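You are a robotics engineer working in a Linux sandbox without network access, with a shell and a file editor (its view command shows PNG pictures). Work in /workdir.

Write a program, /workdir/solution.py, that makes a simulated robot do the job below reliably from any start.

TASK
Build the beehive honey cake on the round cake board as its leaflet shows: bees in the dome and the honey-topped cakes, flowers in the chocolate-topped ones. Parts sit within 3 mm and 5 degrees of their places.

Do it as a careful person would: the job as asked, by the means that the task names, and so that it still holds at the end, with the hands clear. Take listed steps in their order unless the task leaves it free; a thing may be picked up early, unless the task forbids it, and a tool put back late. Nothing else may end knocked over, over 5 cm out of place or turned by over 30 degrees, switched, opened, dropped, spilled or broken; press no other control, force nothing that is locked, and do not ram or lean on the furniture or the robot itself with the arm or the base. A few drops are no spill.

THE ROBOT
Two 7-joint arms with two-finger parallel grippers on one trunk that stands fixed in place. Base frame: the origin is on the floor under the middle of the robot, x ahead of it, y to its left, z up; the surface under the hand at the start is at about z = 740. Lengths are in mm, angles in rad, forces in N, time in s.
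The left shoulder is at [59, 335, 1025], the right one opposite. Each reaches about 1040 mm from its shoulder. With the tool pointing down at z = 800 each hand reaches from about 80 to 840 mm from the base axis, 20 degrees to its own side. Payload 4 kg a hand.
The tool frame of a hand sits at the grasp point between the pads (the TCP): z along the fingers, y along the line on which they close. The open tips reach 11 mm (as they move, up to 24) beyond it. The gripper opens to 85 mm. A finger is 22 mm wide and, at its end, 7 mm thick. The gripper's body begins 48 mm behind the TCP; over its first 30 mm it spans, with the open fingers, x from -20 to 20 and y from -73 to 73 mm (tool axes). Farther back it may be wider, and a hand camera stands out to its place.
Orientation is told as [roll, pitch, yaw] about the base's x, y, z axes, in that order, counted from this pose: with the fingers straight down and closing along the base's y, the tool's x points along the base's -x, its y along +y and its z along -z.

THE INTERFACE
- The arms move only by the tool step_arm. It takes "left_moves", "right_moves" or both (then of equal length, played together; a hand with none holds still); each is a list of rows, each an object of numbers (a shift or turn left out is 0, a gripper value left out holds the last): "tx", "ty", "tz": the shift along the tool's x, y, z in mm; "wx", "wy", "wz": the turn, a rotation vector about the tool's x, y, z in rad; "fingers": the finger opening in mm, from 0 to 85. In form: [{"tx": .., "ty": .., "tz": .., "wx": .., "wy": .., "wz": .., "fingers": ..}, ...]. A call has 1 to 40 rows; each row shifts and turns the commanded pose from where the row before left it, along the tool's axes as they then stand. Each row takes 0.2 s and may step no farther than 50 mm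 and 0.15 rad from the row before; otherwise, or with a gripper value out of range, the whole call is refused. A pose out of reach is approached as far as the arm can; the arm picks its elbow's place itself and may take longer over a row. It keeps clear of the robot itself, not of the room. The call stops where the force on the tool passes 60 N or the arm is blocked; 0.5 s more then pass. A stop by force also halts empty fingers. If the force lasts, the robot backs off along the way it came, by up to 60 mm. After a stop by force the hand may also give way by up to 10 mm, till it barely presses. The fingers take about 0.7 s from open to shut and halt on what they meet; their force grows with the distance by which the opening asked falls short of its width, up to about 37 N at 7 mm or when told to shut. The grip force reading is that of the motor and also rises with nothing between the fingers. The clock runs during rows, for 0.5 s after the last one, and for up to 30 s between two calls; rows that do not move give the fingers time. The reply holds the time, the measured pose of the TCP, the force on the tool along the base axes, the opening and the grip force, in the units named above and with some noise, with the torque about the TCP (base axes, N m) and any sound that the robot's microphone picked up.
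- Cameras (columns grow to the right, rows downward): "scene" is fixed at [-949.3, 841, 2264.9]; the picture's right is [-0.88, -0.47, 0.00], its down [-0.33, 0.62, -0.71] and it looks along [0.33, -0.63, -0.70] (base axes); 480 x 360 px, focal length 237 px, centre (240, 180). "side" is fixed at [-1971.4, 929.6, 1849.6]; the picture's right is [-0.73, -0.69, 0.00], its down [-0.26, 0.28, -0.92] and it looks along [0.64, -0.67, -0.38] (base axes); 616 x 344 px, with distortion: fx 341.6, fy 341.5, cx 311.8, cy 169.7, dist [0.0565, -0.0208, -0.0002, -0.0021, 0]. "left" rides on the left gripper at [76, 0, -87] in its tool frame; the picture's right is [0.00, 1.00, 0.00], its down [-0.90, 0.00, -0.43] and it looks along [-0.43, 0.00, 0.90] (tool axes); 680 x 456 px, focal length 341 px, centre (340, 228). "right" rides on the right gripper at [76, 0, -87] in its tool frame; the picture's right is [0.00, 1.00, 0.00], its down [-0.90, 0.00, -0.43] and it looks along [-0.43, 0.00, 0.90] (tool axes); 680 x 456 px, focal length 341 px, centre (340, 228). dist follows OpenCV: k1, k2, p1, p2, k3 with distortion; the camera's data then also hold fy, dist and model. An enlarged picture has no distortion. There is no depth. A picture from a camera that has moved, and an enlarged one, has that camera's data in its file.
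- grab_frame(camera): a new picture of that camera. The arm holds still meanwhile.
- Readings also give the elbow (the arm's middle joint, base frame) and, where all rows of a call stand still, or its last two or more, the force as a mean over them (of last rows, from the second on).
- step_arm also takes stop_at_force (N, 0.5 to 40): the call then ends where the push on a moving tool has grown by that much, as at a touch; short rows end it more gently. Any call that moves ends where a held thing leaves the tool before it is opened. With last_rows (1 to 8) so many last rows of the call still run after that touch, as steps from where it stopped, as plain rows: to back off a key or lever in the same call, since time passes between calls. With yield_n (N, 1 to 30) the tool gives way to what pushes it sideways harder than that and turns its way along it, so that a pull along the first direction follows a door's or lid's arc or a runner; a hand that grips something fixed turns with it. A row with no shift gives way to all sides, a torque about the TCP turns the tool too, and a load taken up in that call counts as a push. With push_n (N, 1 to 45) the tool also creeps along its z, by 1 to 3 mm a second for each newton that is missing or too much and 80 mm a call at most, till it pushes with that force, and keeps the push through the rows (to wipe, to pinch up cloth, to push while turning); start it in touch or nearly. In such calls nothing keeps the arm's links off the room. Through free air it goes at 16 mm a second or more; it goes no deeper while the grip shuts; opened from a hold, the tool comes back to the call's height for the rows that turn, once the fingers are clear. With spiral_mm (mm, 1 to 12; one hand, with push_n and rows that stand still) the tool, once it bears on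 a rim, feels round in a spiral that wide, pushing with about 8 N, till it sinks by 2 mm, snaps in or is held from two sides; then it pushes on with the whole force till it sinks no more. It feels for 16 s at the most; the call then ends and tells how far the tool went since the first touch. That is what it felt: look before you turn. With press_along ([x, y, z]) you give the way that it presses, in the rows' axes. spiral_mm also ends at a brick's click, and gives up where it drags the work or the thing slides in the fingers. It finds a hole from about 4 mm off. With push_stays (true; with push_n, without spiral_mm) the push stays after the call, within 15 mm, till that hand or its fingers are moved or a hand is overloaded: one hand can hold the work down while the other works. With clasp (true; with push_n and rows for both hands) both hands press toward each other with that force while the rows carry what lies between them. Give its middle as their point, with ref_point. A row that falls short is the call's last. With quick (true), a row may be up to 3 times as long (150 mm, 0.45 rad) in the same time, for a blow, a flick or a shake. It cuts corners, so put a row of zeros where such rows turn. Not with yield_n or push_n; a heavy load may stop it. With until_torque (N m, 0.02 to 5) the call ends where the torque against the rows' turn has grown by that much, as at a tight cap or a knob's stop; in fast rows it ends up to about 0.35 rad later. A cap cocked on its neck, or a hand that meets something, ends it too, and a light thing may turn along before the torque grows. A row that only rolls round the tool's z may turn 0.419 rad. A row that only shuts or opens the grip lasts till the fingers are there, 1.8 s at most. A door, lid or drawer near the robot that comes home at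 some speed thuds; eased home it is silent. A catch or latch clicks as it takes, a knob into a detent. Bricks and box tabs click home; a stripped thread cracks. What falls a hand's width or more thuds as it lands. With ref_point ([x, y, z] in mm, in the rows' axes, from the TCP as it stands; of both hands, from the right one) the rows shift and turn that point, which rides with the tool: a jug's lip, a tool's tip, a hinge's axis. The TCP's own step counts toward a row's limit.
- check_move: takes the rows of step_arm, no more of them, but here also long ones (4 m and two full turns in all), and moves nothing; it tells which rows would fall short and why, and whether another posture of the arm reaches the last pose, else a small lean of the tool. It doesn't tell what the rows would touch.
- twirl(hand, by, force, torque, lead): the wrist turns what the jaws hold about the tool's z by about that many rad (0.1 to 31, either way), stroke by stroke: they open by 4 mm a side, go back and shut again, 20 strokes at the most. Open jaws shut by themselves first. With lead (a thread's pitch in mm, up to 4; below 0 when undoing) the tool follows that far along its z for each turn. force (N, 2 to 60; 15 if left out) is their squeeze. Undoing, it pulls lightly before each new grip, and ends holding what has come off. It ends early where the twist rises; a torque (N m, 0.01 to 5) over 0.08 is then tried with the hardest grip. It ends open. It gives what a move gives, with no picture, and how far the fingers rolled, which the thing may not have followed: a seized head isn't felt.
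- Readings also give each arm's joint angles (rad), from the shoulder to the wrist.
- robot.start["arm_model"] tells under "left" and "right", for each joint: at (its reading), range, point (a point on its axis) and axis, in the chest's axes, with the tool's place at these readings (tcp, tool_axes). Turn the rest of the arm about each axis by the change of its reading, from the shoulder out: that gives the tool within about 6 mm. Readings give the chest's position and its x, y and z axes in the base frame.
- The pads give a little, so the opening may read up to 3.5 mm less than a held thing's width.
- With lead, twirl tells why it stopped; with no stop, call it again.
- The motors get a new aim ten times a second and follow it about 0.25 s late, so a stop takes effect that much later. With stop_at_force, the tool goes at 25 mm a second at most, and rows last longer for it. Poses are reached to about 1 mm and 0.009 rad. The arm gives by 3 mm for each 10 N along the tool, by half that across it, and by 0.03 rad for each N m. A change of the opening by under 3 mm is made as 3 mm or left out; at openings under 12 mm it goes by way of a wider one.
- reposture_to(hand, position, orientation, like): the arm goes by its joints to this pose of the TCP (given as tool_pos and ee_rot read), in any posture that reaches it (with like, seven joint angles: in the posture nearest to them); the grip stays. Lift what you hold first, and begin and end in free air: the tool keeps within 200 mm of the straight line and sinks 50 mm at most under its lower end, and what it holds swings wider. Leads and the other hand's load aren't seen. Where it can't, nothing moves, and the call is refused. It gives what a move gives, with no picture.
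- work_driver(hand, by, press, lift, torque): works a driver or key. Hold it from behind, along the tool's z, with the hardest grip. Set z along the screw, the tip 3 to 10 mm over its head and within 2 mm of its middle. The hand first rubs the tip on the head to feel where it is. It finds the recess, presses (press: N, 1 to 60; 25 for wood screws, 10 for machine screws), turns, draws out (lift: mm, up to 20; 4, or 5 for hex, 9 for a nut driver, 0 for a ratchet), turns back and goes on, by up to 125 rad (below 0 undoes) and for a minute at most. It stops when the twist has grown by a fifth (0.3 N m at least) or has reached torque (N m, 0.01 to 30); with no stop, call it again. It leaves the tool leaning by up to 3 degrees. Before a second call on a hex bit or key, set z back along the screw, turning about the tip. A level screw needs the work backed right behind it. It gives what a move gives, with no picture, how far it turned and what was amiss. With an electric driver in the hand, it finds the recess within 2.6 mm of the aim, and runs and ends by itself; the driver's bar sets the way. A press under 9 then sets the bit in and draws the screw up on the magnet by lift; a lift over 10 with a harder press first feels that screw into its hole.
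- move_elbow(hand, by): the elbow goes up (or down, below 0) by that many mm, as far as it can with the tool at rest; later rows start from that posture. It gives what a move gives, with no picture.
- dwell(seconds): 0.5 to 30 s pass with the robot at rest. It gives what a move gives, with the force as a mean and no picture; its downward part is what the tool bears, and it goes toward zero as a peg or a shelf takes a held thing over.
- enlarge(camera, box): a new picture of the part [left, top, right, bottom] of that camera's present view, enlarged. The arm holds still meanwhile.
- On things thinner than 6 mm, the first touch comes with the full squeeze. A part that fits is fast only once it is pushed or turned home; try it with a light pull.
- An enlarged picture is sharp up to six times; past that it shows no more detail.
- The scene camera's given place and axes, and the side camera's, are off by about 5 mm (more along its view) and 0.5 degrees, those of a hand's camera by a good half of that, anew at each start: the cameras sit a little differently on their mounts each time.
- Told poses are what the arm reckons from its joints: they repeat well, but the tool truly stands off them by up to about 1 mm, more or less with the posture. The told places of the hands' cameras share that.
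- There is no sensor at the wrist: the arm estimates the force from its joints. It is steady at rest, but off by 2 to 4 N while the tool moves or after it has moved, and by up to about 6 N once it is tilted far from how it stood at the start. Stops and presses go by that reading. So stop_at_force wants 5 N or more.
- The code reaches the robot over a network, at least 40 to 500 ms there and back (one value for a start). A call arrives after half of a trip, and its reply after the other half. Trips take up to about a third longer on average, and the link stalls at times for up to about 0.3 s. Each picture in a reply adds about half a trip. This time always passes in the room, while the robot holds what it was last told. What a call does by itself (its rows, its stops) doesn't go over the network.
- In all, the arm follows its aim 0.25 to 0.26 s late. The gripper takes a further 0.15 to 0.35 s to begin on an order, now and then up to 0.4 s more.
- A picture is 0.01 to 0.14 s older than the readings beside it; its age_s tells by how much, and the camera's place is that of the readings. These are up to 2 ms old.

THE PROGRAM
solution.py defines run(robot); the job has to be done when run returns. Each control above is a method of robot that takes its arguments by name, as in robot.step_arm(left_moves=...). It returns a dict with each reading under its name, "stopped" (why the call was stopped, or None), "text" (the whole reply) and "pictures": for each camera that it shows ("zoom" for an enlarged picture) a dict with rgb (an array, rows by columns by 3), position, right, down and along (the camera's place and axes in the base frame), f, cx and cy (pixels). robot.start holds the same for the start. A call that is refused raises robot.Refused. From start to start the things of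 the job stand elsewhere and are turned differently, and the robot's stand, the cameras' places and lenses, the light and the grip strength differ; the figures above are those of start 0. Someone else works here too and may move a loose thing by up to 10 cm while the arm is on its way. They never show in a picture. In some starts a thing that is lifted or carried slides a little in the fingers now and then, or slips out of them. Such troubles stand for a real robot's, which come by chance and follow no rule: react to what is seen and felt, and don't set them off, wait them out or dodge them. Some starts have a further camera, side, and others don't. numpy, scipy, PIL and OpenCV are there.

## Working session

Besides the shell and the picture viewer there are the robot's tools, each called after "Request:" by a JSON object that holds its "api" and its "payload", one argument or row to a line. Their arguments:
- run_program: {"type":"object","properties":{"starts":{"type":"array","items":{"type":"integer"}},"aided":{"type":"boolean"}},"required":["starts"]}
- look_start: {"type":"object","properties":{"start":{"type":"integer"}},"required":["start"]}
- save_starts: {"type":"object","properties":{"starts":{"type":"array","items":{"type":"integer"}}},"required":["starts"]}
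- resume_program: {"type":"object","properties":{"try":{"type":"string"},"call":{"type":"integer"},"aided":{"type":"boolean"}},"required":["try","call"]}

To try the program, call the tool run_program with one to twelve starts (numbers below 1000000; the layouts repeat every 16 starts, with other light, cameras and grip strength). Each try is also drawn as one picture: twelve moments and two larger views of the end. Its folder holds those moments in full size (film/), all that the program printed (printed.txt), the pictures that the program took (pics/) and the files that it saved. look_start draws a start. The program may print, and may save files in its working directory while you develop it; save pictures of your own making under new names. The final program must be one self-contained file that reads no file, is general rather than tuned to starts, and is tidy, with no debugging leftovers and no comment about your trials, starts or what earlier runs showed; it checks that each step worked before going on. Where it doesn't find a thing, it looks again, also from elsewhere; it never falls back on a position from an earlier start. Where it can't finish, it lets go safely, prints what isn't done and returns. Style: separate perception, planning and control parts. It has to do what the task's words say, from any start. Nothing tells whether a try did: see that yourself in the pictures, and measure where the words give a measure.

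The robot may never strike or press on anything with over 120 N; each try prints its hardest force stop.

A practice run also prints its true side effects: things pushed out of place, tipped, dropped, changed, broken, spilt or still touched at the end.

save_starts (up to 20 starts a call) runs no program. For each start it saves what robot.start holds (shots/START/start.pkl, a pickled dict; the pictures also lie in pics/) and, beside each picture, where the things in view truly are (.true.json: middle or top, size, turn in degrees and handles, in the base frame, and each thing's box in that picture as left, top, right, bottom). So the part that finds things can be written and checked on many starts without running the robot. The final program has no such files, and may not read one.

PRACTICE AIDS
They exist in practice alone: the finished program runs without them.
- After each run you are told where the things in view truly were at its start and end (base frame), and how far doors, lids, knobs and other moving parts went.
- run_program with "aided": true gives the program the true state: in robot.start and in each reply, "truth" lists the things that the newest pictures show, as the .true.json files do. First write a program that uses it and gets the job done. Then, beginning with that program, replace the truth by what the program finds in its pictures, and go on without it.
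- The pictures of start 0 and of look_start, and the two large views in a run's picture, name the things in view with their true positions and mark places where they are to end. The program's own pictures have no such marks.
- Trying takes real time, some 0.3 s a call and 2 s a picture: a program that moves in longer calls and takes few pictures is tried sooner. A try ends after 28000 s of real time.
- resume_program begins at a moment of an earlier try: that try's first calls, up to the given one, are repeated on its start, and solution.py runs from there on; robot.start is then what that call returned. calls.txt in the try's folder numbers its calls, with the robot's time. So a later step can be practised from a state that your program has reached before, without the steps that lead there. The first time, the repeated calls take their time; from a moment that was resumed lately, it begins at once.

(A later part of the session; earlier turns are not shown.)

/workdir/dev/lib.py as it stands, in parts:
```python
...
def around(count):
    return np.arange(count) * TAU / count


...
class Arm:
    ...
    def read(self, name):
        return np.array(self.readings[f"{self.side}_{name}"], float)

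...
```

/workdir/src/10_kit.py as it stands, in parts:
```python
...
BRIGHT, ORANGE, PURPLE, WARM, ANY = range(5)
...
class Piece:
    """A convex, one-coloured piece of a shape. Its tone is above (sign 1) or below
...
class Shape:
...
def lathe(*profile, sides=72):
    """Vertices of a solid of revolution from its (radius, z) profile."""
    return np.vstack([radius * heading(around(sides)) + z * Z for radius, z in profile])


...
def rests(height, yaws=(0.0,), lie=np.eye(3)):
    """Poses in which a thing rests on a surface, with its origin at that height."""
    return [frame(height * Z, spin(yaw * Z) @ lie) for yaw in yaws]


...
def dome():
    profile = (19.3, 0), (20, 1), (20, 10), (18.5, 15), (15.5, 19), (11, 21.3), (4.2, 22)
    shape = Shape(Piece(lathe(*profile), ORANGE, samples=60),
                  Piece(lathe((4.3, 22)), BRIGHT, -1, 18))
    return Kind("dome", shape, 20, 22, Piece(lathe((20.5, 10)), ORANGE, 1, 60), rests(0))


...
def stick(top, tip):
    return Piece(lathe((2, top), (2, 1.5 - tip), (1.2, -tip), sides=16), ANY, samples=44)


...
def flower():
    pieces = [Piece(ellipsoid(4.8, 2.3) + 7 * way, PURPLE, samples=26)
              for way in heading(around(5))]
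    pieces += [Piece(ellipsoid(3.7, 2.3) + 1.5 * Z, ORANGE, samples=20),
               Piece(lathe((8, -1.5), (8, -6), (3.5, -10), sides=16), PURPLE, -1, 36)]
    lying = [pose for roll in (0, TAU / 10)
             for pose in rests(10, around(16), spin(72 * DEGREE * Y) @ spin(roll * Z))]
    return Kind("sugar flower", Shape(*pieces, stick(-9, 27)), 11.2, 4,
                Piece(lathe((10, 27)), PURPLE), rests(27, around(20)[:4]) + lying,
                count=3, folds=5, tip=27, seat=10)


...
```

```bash
cd /workdir && cat src/30_arm_model.py src/40_control.py dev/rec.py dev/e2.py dev/v.py dev/s1.py build.py
```

```text
# ======================================================================================
# Planning
# ======================================================================================


class Linkage:
    """An arm's joints and links, from the robot's own model of them."""

    SWIVEL = 0.35            # how far the elbow should hang outward of straight up

    def __init__(self, model, chest):
        self.zero, self.limits = np.array(model["at"]), np.array(model["range"])
        self.points, self.axes = apply(chest, model["point"]), unit(model["axis"]) @ chest[:3, :3].T
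        self.tool = chest @ frame(model["tcp"], np.array(model["tool_axes"]).T)
        self.shoulder = self.points[1]
        self.outward = np.sign(self.shoulder[1] - chest[1, 3])
        chain = np.vstack([self.points[[1, 3, 5]], self.tool[:3, 3]])
        self.upper, self.fore, self.hand = norm(np.diff(chain, axis=0), axis=1)

    def forward(self, joints):
        """The tool's pose at these joint angles, and the Jacobian (m and rad)."""
        moved, axes, points = np.eye(4), [], []
        for axis, point, angle in zip(self.axes, self.points, joints - self.zero):
            axes.append(moved[:3, :3] @ axis)
            points.append(apply(moved, point))
            turn = spin(angle * axis)
            moved = moved @ frame(point - turn @ point, turn)
        tool = moved @ self.tool
        return tool, np.c_[np.cross(axes, tool[:3, 3] - points) / 1000, axes].T

    def follow(self, joints, poses):
        """The joint angles after the tool has passed these poses, or None if it cannot."""
        for pose in poses:
            before = joints
            for _ in range(2):
                tool, rates = self.forward(joints)
                error = np.r_[(pose[:3, 3] - tool[:3, 3]) / 1000, spin_vector(pose @ inv(tool))]
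                joints = joints + rates.T @ np.linalg.solve(rates @ rates.T + 1e-5 * np.eye(6), error)
            if self.play(joints) < min(0.1, self.play(before) - 0.02) or norm(joints - before) > 1:
                return None
        return joints

    def play(self, joints):
        """How far the joints are from their nearest limit, and the elbow from straight."""
        return min(*(joints - self.limits[:, 0]), *(self.limits[:, 1] - joints), joints[3] - 0.15)

    def wrist(self, tools):
        return tools[..., :3, 3] - self.hand * tools[..., :3, 2]

    def elbow(self, tools, swivel):
        span = self.wrist(tools) - self.shoulder
        length, along = norm(span, axis=-1, keepdims=True), unit(span)
        foot = (self.upper ** 2 - self.fore ** 2 + length ** 2) / (2 * length)
        up = unit(Z - along * along[..., 2:])
        aside = np.cos(swivel) * up + np.sin(swivel) * self.outward * np.cross(up, along)
        return self.shoulder + foot * along + aside * np.sqrt(np.maximum(self.upper ** 2 - foot ** 2, 0))

    def strain(self, tools):
        """How awkward these tool poses are for the arm: 0 at ease, infinite out of reach."""
        wrist = self.wrist(tools)
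        stretch = norm(wrist - self.shoulder, axis=-1) / (self.upper + self.fore)
        forearm = unit(wrist - self.elbow(tools, self.SWIVEL))
        bend = np.arccos(np.clip((forearm * tools[..., :3, 2]).sum(-1), -1, 1))
        strain = (np.interp(stretch, (0.39, 0.5, 0.9, 0.96, 0.985), (2, 0, 0, 0.5, 2))
                  + np.interp(bend, (0, 0.55, 1.6, 1.9), (2.5, 0, 0, 2)))
        return np.where((stretch > 0.39) & (stretch < 0.985) & (bend < 1.9), strain, np.inf)


# ======================================================================================
# Control
# ======================================================================================


class Mishap(Exception):
    """A move did not go as planned; the job looks again and plans anew."""


class Arm:
    """One arm with its gripper and camera. Both arms share one dict of the latest readings."""

    def __init__(self, robot, side, readings):
        self.robot, self.side, self.readings = robot, side, readings
        chest = frame(readings["chest position"], np.array(readings["chest axes"]).T)
        self.linkage = Linkage(readings["arm_model"][side], chest)
        self.aim = self.pose
        self.camera = Camera(robot.grab_frame(camera=side)["pictures"][side], self.pose)

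    def read(self, name):
        return np.array(self.readings[f"{self.side}_{name}"], float)

    @property
    def pose(self):
        turn = Rotation.from_euler("xyz", self.read("ee_rot")).as_matrix()
        return frame(self.read("tool_pos"), turn @ POINTING_DOWN)

    @property
    def joints(self):
        return self.read("joint angles")

    @property
    def gap(self):
        return float(self.read("finger_gap"))

    def play(self, rows):
        reply = self.robot.step_arm(**{f"{self.side}_moves": rows})
        self.readings.update(reply)
        if reply["stopped"] or "commanded pose is now" in reply["text"]:
            self.aim = self.pose
            raise Mishap(reply["stopped"] or "the arm fell short")

    def follow(self, poses, gap=None):
        """Moves through the poses, one a row, and lets the arm come to rest."""
        rows = []
        for pose in poses:
            step, self.aim = inv(self.aim) @ pose, pose
            rows.append(dict(zip(("tx", "ty", "tz", "wx", "wy", "wz"),
                                 map(float, (*step[:3, 3], *spin_vector(step))))))
        rows += [{}, {}]
        if gap is not None:
            rows[0]["fingers"] = float(gap)
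        for first in range(0, len(rows), 40):
            self.play(rows[first:first + 40])

    def move(self, goal, stride=20.0, gap=None):
        self.follow(glide(self.aim, goal, stride), gap)

    def set_gap(self, gap):
        self.play([{"fingers": float(np.clip(gap, 0, FULL_GAP))}])

    def raise_elbow(self):
        """Brings the elbow back up if it has drifted down to one side."""
        low, high = (self.linkage.elbow(self.pose, swivel)[2] - self.read("elbow")[2]
                     for swivel in (0.75, Linkage.SWIVEL))
        if low > 0 and high > 25:
            self.readings.update(self.robot.move_elbow(hand=self.side, by=float(high)))
            self.aim = self.pose

    def look(self, points=None, margin=12.0):
        """A new view: the whole picture, or the part that shows these points."""
        if points is None:
            picture = self.robot.grab_frame(camera=self.side)["pictures"][self.side]
        else:
            box = self.camera.box_around(self.pose, points, margin)
            picture = self.robot.enlarge(camera=self.side, box=box)["pictures"]["zoom"]
        return View(picture, self.camera, self.pose, self.gap)


import pickle,time
np.set_printoptions(precision=2,suppress=True,linewidth=200)
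class Recorder:
    def __init__(s,robot):
        s.robot=robot;s.start=robot.start;s.Refused=robot.Refused;s.last={k:v for k,v in robot.start.items() if k not in('pictures','arm_model')};s.n=0;s.calls=0;s.truth=robot.start.get('truth')
    def __getattr__(s,name):
        def call(**k):
            r=getattr(s.robot,name)(**k);s.calls+=1
            if r.get('pictures'):
                s.truth=r.get('truth');pic=dict(list(r['pictures'].values())[0]);pic['png']=cv2.imencode('.png',pic.pop('rgb'))[1]
                pickle.dump(dict(pic=pic,side=k['camera'],r=s.last,truth=s.truth,call=s.calls),open('p%03d.pkl'%s.n,'wb'));s.n+=1
            elif 'time' in r: s.last={k:v for k,v in r.items() if k!='pictures'}
            return r
        return call
def fs(f): return '%s yaw %.1f tilt %.1f q %.2f seen %.2f'%(f.pose[:3,3],np.degrees(yaw_of(f.pose)),np.degrees(tilt_of(f.pose)),f.quality,f.seen)
def go(a,goal,gap=None):
    for k in sorted((0,1,-1),key=abs):
        P=glide(a.aim,goal,45,k);q=a.linkage.follow(a.joints,P)
        if q is not None: break
    else: print('no way',goal[:3,3]);return
    a.follow(P,gap);print(a.side,goal[:3,3],a.pose[:3,3]-goal[:3,3],a.joints,'pred err %.2f'%abs(q-a.joints).max(),'elbow',a.read('elbow'),a.linkage.elbow(goal,.35),'strain %.1f'%a.linkage.strain(goal))
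def run(robot):
    robot=Recorder(robot);rd=dict(robot.start);A={s:Arm(robot,s,rd) for s in('left','right')}
    go(A['left'],frame((400,470,1040),POINTING_DOWN))
    for s,ys in (('right',(-400,-80)),('left',(470,170))):
        a=A[s]
        def pads(): return [a.look(apply(a.pose,p.vertices),5) for p in pad_shape(85).pieces]
        V=pads()
        for i,(x,yaw,lean) in enumerate(((400,0,0),(620,TAU/2,0),(740,TAU/2,.55))):
            for y in (ys[::-1] if (i+(s=='right'))%2 else ys):
                G=frame((x,y,1030),spin(-lean*Y)@spin(yaw*Z)@POINTING_DOWN)
                go(a,G,0);a.look();a.move(shifted(G,40*Y),45);a.look()
        go(a,frame((400,470*a.linkage.outward,1040),spin(TAU/2*Z)@POINTING_DOWN),85)
        V+=pads()
        m=a.camera.mount
        for W in (V[:2],V[2:],V):
            a.camera.mount=m;f=calibrate(a.camera,W);print('cal',s,f.pose[:3,3],1000*spin_vector(f.pose),round(f.quality,2))
        for by in (-60,200):
            r=robot.move_elbow(hand=s,by=by);rd.update(r);a.aim=a.pose;print('elbow',by,a.read('elbow'),a.pose[:3,3],a.joints,r['stopped'],r['time'],[l for l in r['text'].split('\n') if not l.startswith(('left_','right_','chest'))])
import pickle,json,time,glob,sys,os
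from dev.lib import *
import dev.lib as lib
from dev.mont import montage
np.set_printoptions(precision=2,suppress=True,linewidth=170)
def ld(n,run):
    d=pickle.load(open(f'/workdir/runs/{run}/{n if isinstance(n,str) else "p%03d"%n}.pkl','rb'))
    if 'png' in d['pic']: d['pic']['rgb']=cv2.imdecode(d['pic']['png'],1)
    return d
def toolpose(r,h): return frame(r[h+'_tool_pos'],Rotation.from_euler('xyz',r[h+'_ee_rot']).as_matrix()@np.diag([-1.,1,-1]))
class Run:
    def __init__(s,run):
        s.run=run;s.n=len(glob.glob(f'/workdir/runs/{run}/p[0-9]*.pkl'));s.cam={}
        for i in(0,1):
            d=ld(i,run);s.cam[d['side']]=Camera(d['pic'],toolpose(d['r'],d['side']))
        f=f'/workdir/runs/{run}/mounts.pkl'
        if os.path.exists(f):
            s.told={h:c.mount for h,c in s.cam.items()}
            for h,m in pickle.load(open(f,'rb')).items(): s.cam[h].mount=m
    def __getitem__(s,i):
        d=ld(i,s.run);h=d['side'];v=View(d['pic'],s.cam[h],toolpose(d['r'],h),d['r'][h+'_finger_gap']);v.side=h;v.i=i
        t=d['truth'] or [];v.truth=t['things'] if isinstance(t,dict) else t;return v
def draw(view,items,gamma=.8):
    im=np.ascontiguousarray((255*np.clip(view.rgb[...,::-1]/255,0,1)**gamma).astype(np.uint8))
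    cs,_=cv2.findContours(view.clear.astype(np.uint8),cv2.RETR_LIST,cv2.CHAIN_APPROX_NONE);cv2.drawContours(im,cs,-1,(120,60,60),1)
    for it in items:
        shape,pose=it[:2]
        _,px,n,t,_=view.trace(shape,pose)
        for p,k in zip(px,t): cv2.circle(im,(int(p[0]*8),int(p[1]*8)),12 if view.focal>400 else 5,[(255,0,0),(255,0,255),(0,200,0),(0,255,255),(0,0,255)][k],-1,cv2.LINE_AA,3)
        if len(it)>2 and len(px): cv2.putText(im,it[2],tuple(np.clip(px.min(0).astype(int),12,600).tolist()),0,.5,(0,255,0),1,cv2.LINE_AA)
    if hasattr(view,'i'): cv2.putText(im,str(view.i),(5,445),0,1,(0,255,0),2)
    return im
def fs(f): return '%s yaw %.1f tilt %.1f q %.2f seen %.2f'%(f.pose[:3,3],np.degrees(yaw_of(f.pose)),np.degrees(tilt_of(f.pose)),f.quality,f.seen)
M0=frame((76,0,-87),np.array([[0,1,0],[-.9021,0,-.4315],[-.4315,0,.9021]]).T)
def oldview(n,run,h='right',gap=85.,_c={}):
    if not _c: _c.update(Run('008_start0').cam)
    d=ld(n,run);p=d['pic'];T=frame(p['position'],Rotation.from_matrix(np.c_[p['right'],p['down'],p['along']]).as_matrix())@inv(M0)
    return View(p,_c[h],shifted(T,[0,1.8,.7] if h=='right' else [0,1.3,1]),d.get('gap',gap))
from dev.v import *
NAME={'round cake board':BOARD,'doorway cake layer':DOORWAY,'widest plain cake layer':LAYERS[1],'wide cake layer':LAYERS[2],'medium cake layer':LAYERS[3],'narrow cake layer':LAYERS[4],'solid cake layer':LAYERS[5],'glazed cake dome':DOME,'honey-topped comb cake':HONEY,'chocolate-topped comb cake':CHOCOLATE,'sugar bee':BEE,'sugar flower':FLOWER}
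def truth_of(views):
    T={}
    for v in views:
        for t in v.truth: T[(t['name'],tuple(np.round(np.array(t['centre'][:2])/8)))]=t
    return list(T.values())
def mid(t):
    h=t.kind.shape.hull.vertices;return apply(t.pose,(h.min(0)+h.max(0))/2)
def plot(things,P,name):
    im=np.full((700,1360,3),255,np.uint8);px=lambda p:np.int32(np.c_[680-np.atleast_2d(p)[:,1]*.7,840-np.atleast_2d(p)[:,0]*.7])
    for p,u in zip(P,px(P)): cv2.rectangle(im,tuple((u-5).tolist()),tuple((u+5).tolist()),cv2.applyColorMap(np.uint8([[min(255,(p[2]-740)*.7)]]),cv2.COLORMAP_JET)[0,0].tolist(),-1)
    for t in things: cv2.polylines(im,[cv2.convexHull(px(t.hull))],True,(0,0,0),1);cv2.putText(im,t.kind.name.replace('sugar ','')[:3],tuple(px(t.position)[0].tolist()),0,.4,(0,0,200))
    for h in range(0,370,40): cv2.putText(im,str(h),(5,690-h),0,.5,cv2.applyColorMap(np.uint8([[h*.7]]),cv2.COLORMAP_JET)[0,0].tolist(),2)
    if name: cv2.imwrite(name,im)
    return im
if __name__=='__main__':
  ims=[]
  for run in sys.argv[1:]:
    R=Run(run);V=[R[i] for i in range(R.n)]
    if not hasattr(R,'told'):
        for h in R.cam:
            W=[v for v in V if v.side==h and v.focal>400];m=R.cam[h].mount
            for w in (W[:2],W[2:],W):
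                R.cam[h].mount=m;f=calibrate(R.cam[h],w);print('cal',h,f.pose[:3,3],1000*spin_vector(f.pose),round(f.quality,2))
        pickle.dump({h:c.mount for h,c in R.cam.items()},open(f'runs/{run}/mounts.pkl','wb'))
    S=[v for v in V[2:] if v.focal<400];T=truth_of(V)
    t0=time.time();things,rated=take_stock(S[::2]);print('time',time.time()-t0)
    for t,q in sorted(rated,key=lambda e:(e[0] not in things,KINDS.index(e[0].kind))):
        c=[u for u in T if NAME.get(u['name']) is t.kind];u=min(c,key=lambda u:norm(u['centre']-mid(t))) if c else None
        print('+' if t in things else '-',t.kind.name,t.position,'q%.2f tilt %.0f'%(q,np.degrees(tilt_of(t.pose))),u and (mid(t)-u['centre']).round(1))
    t0=time.time();P=pillars(np.vstack([stereo_points(a,b,things) for a,b in zip(S[::2],S[1::2])]));print('stereo',time.time()-t0,len(P))
    ims.append(plot(things,P,None))
  cv2.imwrite('view/a.png',np.vstack(ims))
import glob,sys
src=''.join(open(f).read() for f in sorted(glob.glob('/workdir/src/*.py')))
open('/workdir/dev/lib.py','w').write(src.rstrip()+'\n')
if len(sys.argv)>1:
    extra=''.join('\n\n'+open(f).read() for f in sys.argv[1:] if f!='final')
    open('/workdir/solution.py','w').write(src.rstrip()+'\n'+extra)
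```

View /workdir/view/leaflet.png

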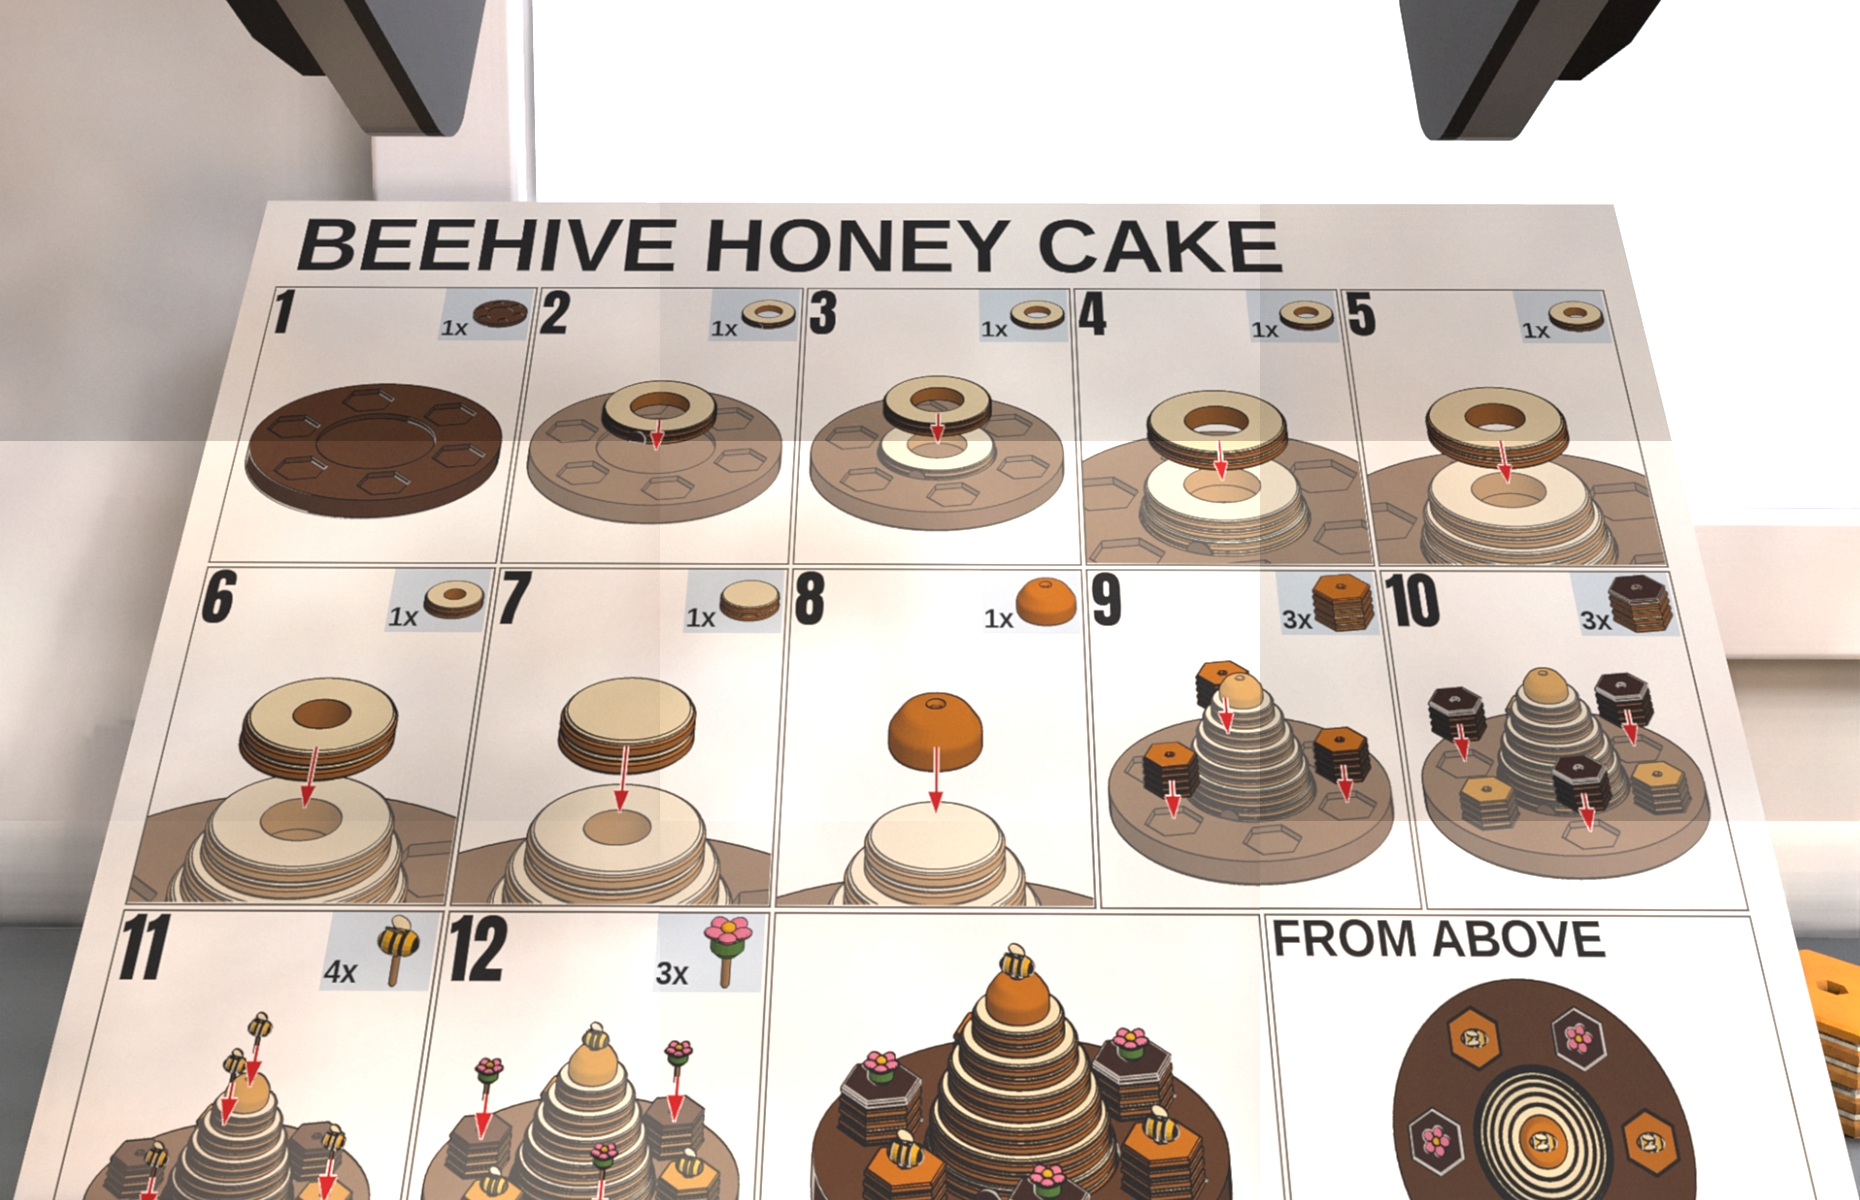

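```bash
cd /workdir && ls view dev runs runs/008_start0 | head -150; cat dev/m11.py; cat tools_overview.py
```

```text
dev:
arm0.py
base.py
cal0.pkl
cal0b.pkl
cal0b.py
colstat.py
e1.py
e2.py
lib.py
m1.py
m10.py
m11.py
m2.py
m3.py
m4.py
m5.py
m6.py
m7.py
m8.py
m9.py
mont.py
rec.py
s1.py
show.py
u.py
v.py

runs:
002_start0
003_start0
004_start0
005_start0
006_start0
007_start0
008_start0
008_start1

runs/008_start0:
calls.txt
film
film.png
mounts.pkl
p000.pkl
p001.pkl
p002.pkl
p003.pkl
p004.pkl
p005.pkl
p006.pkl
p007.pkl
p008.pkl
p009.pkl
p010.pkl
p011.pkl
p012.pkl
p013.pkl
p014.pkl
p015.pkl
p016.pkl
p017.pkl
p018.pkl
p019.pkl
p020.pkl
p021.pkl
p022.pkl
p023.pkl
p024.pkl
p025.pkl
p026.pkl
p027.pkl
p028.pkl
p029.pkl
p030.pkl
p031.pkl
p032.pkl
p033.pkl
pics
printed.txt
solution.py

view:
a.png
b.png
leaflet.png
ov0.png
ov1.png
ov2.png
ov3.png
from dev.v import *
ims=[]
for n,run,k,p in (('flowerz','003',FLOWER,None),('flower0','006',FLOWER,(617,-425)),('f0','007',FLOWER,(644,-421)),('domez','003',DOME,(718,-277)),('dome0','006',DOME,(718,-277)),('d3','007',DOME,(718,-280))):
    v=oldview(n,run+'_start0')
    if p is None: p=min(((617,-425),(467,-95),(480,39)),key=lambda p:norm(v.project([*p,767])-[340,228]))
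    f=locate(v,k.shape,[level((*p,740))@r for r in k.rests],10,resting(k),4);print(n,fs(f));ims.append(draw(v,[(k.shape,f.pose)]))
montage(ims,'view/a.png')
import json,pickle,cv2,numpy as np
for s in range(16):
    d=pickle.load(open(f'shots/{s}/start.pkl','rb'))
    print('START',s,d['left_tool_pos'],d['right_tool_pos'],d['chest position'],list(d['pictures']), d['pictures']['left']['f'],d['pictures']['left']['rgb'].shape)
    t=json.load(open(f'shots/{s}/pics/000_left.true.json'))
    for x in t['things']: print('   ',x['name'],x['centre'],x['size'],x['yaw'],x['tilt'],x['foot_top_z'],{k:v for k,v in x.items() if k not in('name','centre','size','yaw','tilt','foot_top_z','box')})
for g in range(4):
    rows=[]
    for s in range(g*4,g*4+4):
        d=pickle.load(open(f'shots/{s}/start.pkl','rb'))
        r=np.hstack([cv2.resize(d['pictures'][c]['rgb'],(680,456)) for c in('right','left')]).copy()
        cv2.putText(r,str(s),(10,30),0,1,(255,255,0),2)
        rows.append(r)
    cv2.imwrite(f'view/ov{g}.png',np.vstack(rows)[...,::-1])
```

```bash
cd /workdir && cat dev/show.py dev/mont.py && python3 -m dev.show 008_start1 3 4 6 8 10 12 14 20 22 24 26 28 30 && cat shots/0/pics/000_left.true.json | head -60
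```

```text
from dev.v import *
R=Run(sys.argv[1]);idx=[]
for a in sys.argv[3:]:
    a=list(map(int,a.split('-')));idx+=range(a[0],a[-1]+1)
c=int(sys.argv[2]);montage([draw(R[i],[]) for i in idx if i<R.n],'view/a.png',cols=c,w=1360//c)
import sys,cv2,numpy as np
def montage(files,out,cols=2,flip=False,w=680,gain=1.0,labels=True):
    ims=[]
    for f in files:
        im=cv2.imread(f) if isinstance(f,str) else f
        if flip: im=im[::-1,::-1]
        im=cv2.resize(im,(w,int(w*456/680)),interpolation=cv2.INTER_AREA)
        im=np.clip(im*gain,0,255).astype(np.uint8)
        if isinstance(f,str) and labels: cv2.putText(im,f.split('/')[-1],(4,14),0,.45,(0,255,255),1)
        ims.append(im)
    while len(ims)%cols: ims.append(np.zeros_like(ims[0]))
    cv2.imwrite(out,np.vstack([np.hstack(ims[i:i+cols]) for i in range(0,len(ims),cols)]))
{"time_s": 0.0, "things": [{"name": "round cake board", "centre": [653.0, 95.0, 753.0], "size": [252.0, 252.0, 26.0], "yaw": -89.0, "tilt": 0, "foot_top_z": [740.0, 766.0], "box": [133, 172, 358, 365]}, {"name": "doorway cake layer", "centre": [458.0, 364.0, 748.0], "size": [116.0, 116.0, 16.0], "yaw": 85.0, "tilt": 0, "foot_top_z": [740.0, 756.0], "box": [450, 33, 581, 166]}, {"name": "widest plain cake layer", "centre": [754.0, 300.0, 748.0], "size": [110.0, 110.0, 16.0], "yaw": -91.0, "tilt": 0, "foot_top_z": [740.0, 756.0], "box": [372, 305, 457, 375]}, {"name": "wide cake layer", "centre": [845.0, 448.0, 748.0], "size": [100.0, 100.0, 16.0], "yaw": 9.0, "tilt": 0, "foot_top_z": [740.0, 756.0], "box": [474, 385, 488, 413]}, {"name": "medium cake layer", "centre": [611.0, 476.0, 748.0], "size": [88.0, 88.0, 16.0], "yaw": 119.0, "tilt": 0, "foot_top_z": [740.0, 756.0], "box": [539, 209, 626, 282]}, {"name": "solid cake layer", "centre":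 [865.0, -184.0, 748.0], "size": [58.0, 58.0, 16.0], "yaw": -74.0, "tilt": 0, "foot_top_z": [740.0, 756.0], "box": [53, 381, 91, 397]}, {"name": "glazed cake dome", "centre": [718.0, -277.0, 751.0], "size": [40.0, 40.0, 22.0], "yaw": -153.0, "tilt": 0, "foot_top_z": [740.0, 762.0]}, {"name": "honey-topped comb cake", "centre": [614.0, -96.0, 756.0], "size": [44.0, 51.0, 32.0], "yaw": 132.0, "tilt": 0, "foot_top_z": [740.0, 772.0], "box": [41, 225, 102, 275]}, {"name": "chocolate-topped comb cake", "centre": [762.0, -102.0, 756.0], "size": [44.0, 51.0, 32.0], "yaw": 165.0, "tilt": 0, "foot_top_z": [740.0, 772.0], "box": [78, 327, 132, 373]}, {"name": "honey-topped comb cake", "centre": [949.0, -159.0, 756.0], "size": [44.0, 51.0, 32.0], "yaw": 13.0, "tilt": 0, "foot_top_z": [740.0, 772.0]}, {"name": "chocolate-topped comb cake", "centre": [405.0, -113.0, 756.0], "size": [44.0, 51.0, 32.0], "yaw": 88.0, "tilt": 0, "foot_top_z": [740.0, 772.0], "box": [0, 15, 19, 67]}, {"name": "honey-topped comb cake", "centre": [335.0, -245.0, 756.0], "size": [44.0, 51.0, 32.0], "yaw": -17.0, "tilt": 0, "foot_top_z": [740.0, 772.0]}, {"name": "chocolate-topped comb cake", "centre": [623.0, -249.0, 756.0], "size": [44.0, 51.0, 32.0], "yaw": -124.0, "tilt": 0, "foot_top_z": [740.0, 772.0]}, {"name": "sugar bee", "centre": [682.0, -129.0, 747.0], "size": [23.0, 14.0, 34.0], "yaw": -154.0, "tilt": 90, "foot_top_z": [738.0, 756.0], "box": [59, 284, 87, 301]}, {"name": "sugar flower", "centre": [617.0, -425.0, 756.0], "size": [23.0, 22.0, 31.0], "yaw": -166.0, "tilt": 1, "foot_top_z": [740.0, 771.0]}, {"name": "sugar bee", "centre": [632.0, -383.0, 747.0], "size": [23.0, 14.0, 34.0], "yaw": -91.0, "tilt": 90, "foot_top_z": [738.0, 756.0]}]}
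```

View /workdir/view/a.png

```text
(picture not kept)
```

```bash
cd /workdir && python3 - <<'E'
import re
p='src/10_kit.py';s=open(p).read()
s=s.replace("profile = (19.3, 0), (20, 1), (20, 10), (18.5, 15), (15.5, 19), (11, 21.3), (4.2, 22)","profile = (19.3, 0), (20, 1), (20, 7), (18, 14), (13, 20), (7, 22)")
s=s.replace("Piece(lathe((8, -1.5), (8, -6), (3.5, -10), sides=16), PURPLE, -1, 36)]","Piece(lathe((8.6, -2), (8.6, -8.3), (5, -11.8), sides=24), PURPLE, -1, 36)]")
s=s.replace("""Shape(*pieces, stick(-9, 27)), 11.2, 4,
                Piece(lathe((10, 27)), PURPLE), rests(27, around(20)[:4]) + lying,
                count=3, folds=5, tip=27, seat=10)""","""Shape(*pieces, stick(-11, 28)), 11.2, 4,
                Piece(lathe((10, 28)), PURPLE), rests(28, around(20)[:4]) + lying,
                count=3, folds=5, tip=28, seat=12)""")
open(p,'w').write(s)
E
python3 build.py && python3 -m dev.m11; ls runs/003_start0/*.pkl runs/006_start0/*.pkl runs/007_start0/*.pkl | sed 's/.*runs.//; s/_start0//; s/.pkl//' | tr '\n' ' '
```

```text
flowerz [ 617.82 -425.29  767.72] yaw -22.5 tilt 1.4 q 0.79 seen 0.99
flower0 [ 619.27 -425.38  768.33] yaw -22.2 tilt 0.6 q 0.96 seen 0.99
f0 [ 641.74 -431.81  750.02] yaw -44.3 tilt 68.9 q 0.80 seen 0.99
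domez [ 718.38 -276.79  739.15] yaw -0.0 tilt 0.0 q 0.85 seen 0.99
dome0 [ 719.6  -276.54  740.74] yaw 0.0 tilt 0.0 q 1.00 seen 0.99
d3 [ 719.2  -280.38  739.68] yaw 0.0 tilt 0.0 q 0.81 seen 0.99
003/bee 003/bee2 003/bee2z 003/beez 003/comb 003/combz 003/dome 003/domez 003/door 003/doorz 003/flower 003/flowerz 003/leaf 003/leafz0 003/leafz1 003/leafz2 003/leafz3 003/leafz4 006/bee0 006/bee1 006/bl0 006/bl1 006/bl2 006/bl3 006/bl4 006/bl5 006/bl6 006/br0 006/br1 006/br2 006/br3 006/br4 006/br5 006/br6 006/choc0 006/choc1 006/dome0 006/dome1 006/door0 006/door1 006/finA 006/finB 006/flower0 006/flower1 006/hand0 006/hand1 006/hand2 006/hand3 006/honey0 006/honey1 006/pk0 006/pk1 006/r100 006/r110 006/r116 006/r580 006/r581 006/r740 006/r741 006/r88 006/rack0 006/rack1 006/rack2 007/ax0 007/ax1 007/ax2 007/ax3 007/ay0 007/ay1 007/ay2 007/ay3 007/b0 007/b1 007/b2 007/b3 007/b4 007/b5 007/b6_222 007/b6_228 007/b6_236 007/d0 007/d1 007/d2 007/d3 007/f0 007/f1 007/f2 007/f3 007/f4_-13 007/f4_3 007/f5 007/f6 007/i0 007/i1 007/i2 007/padR-1 007/padR1 007/r0 007/r1 007/r2 007/r3 007/r4 
```

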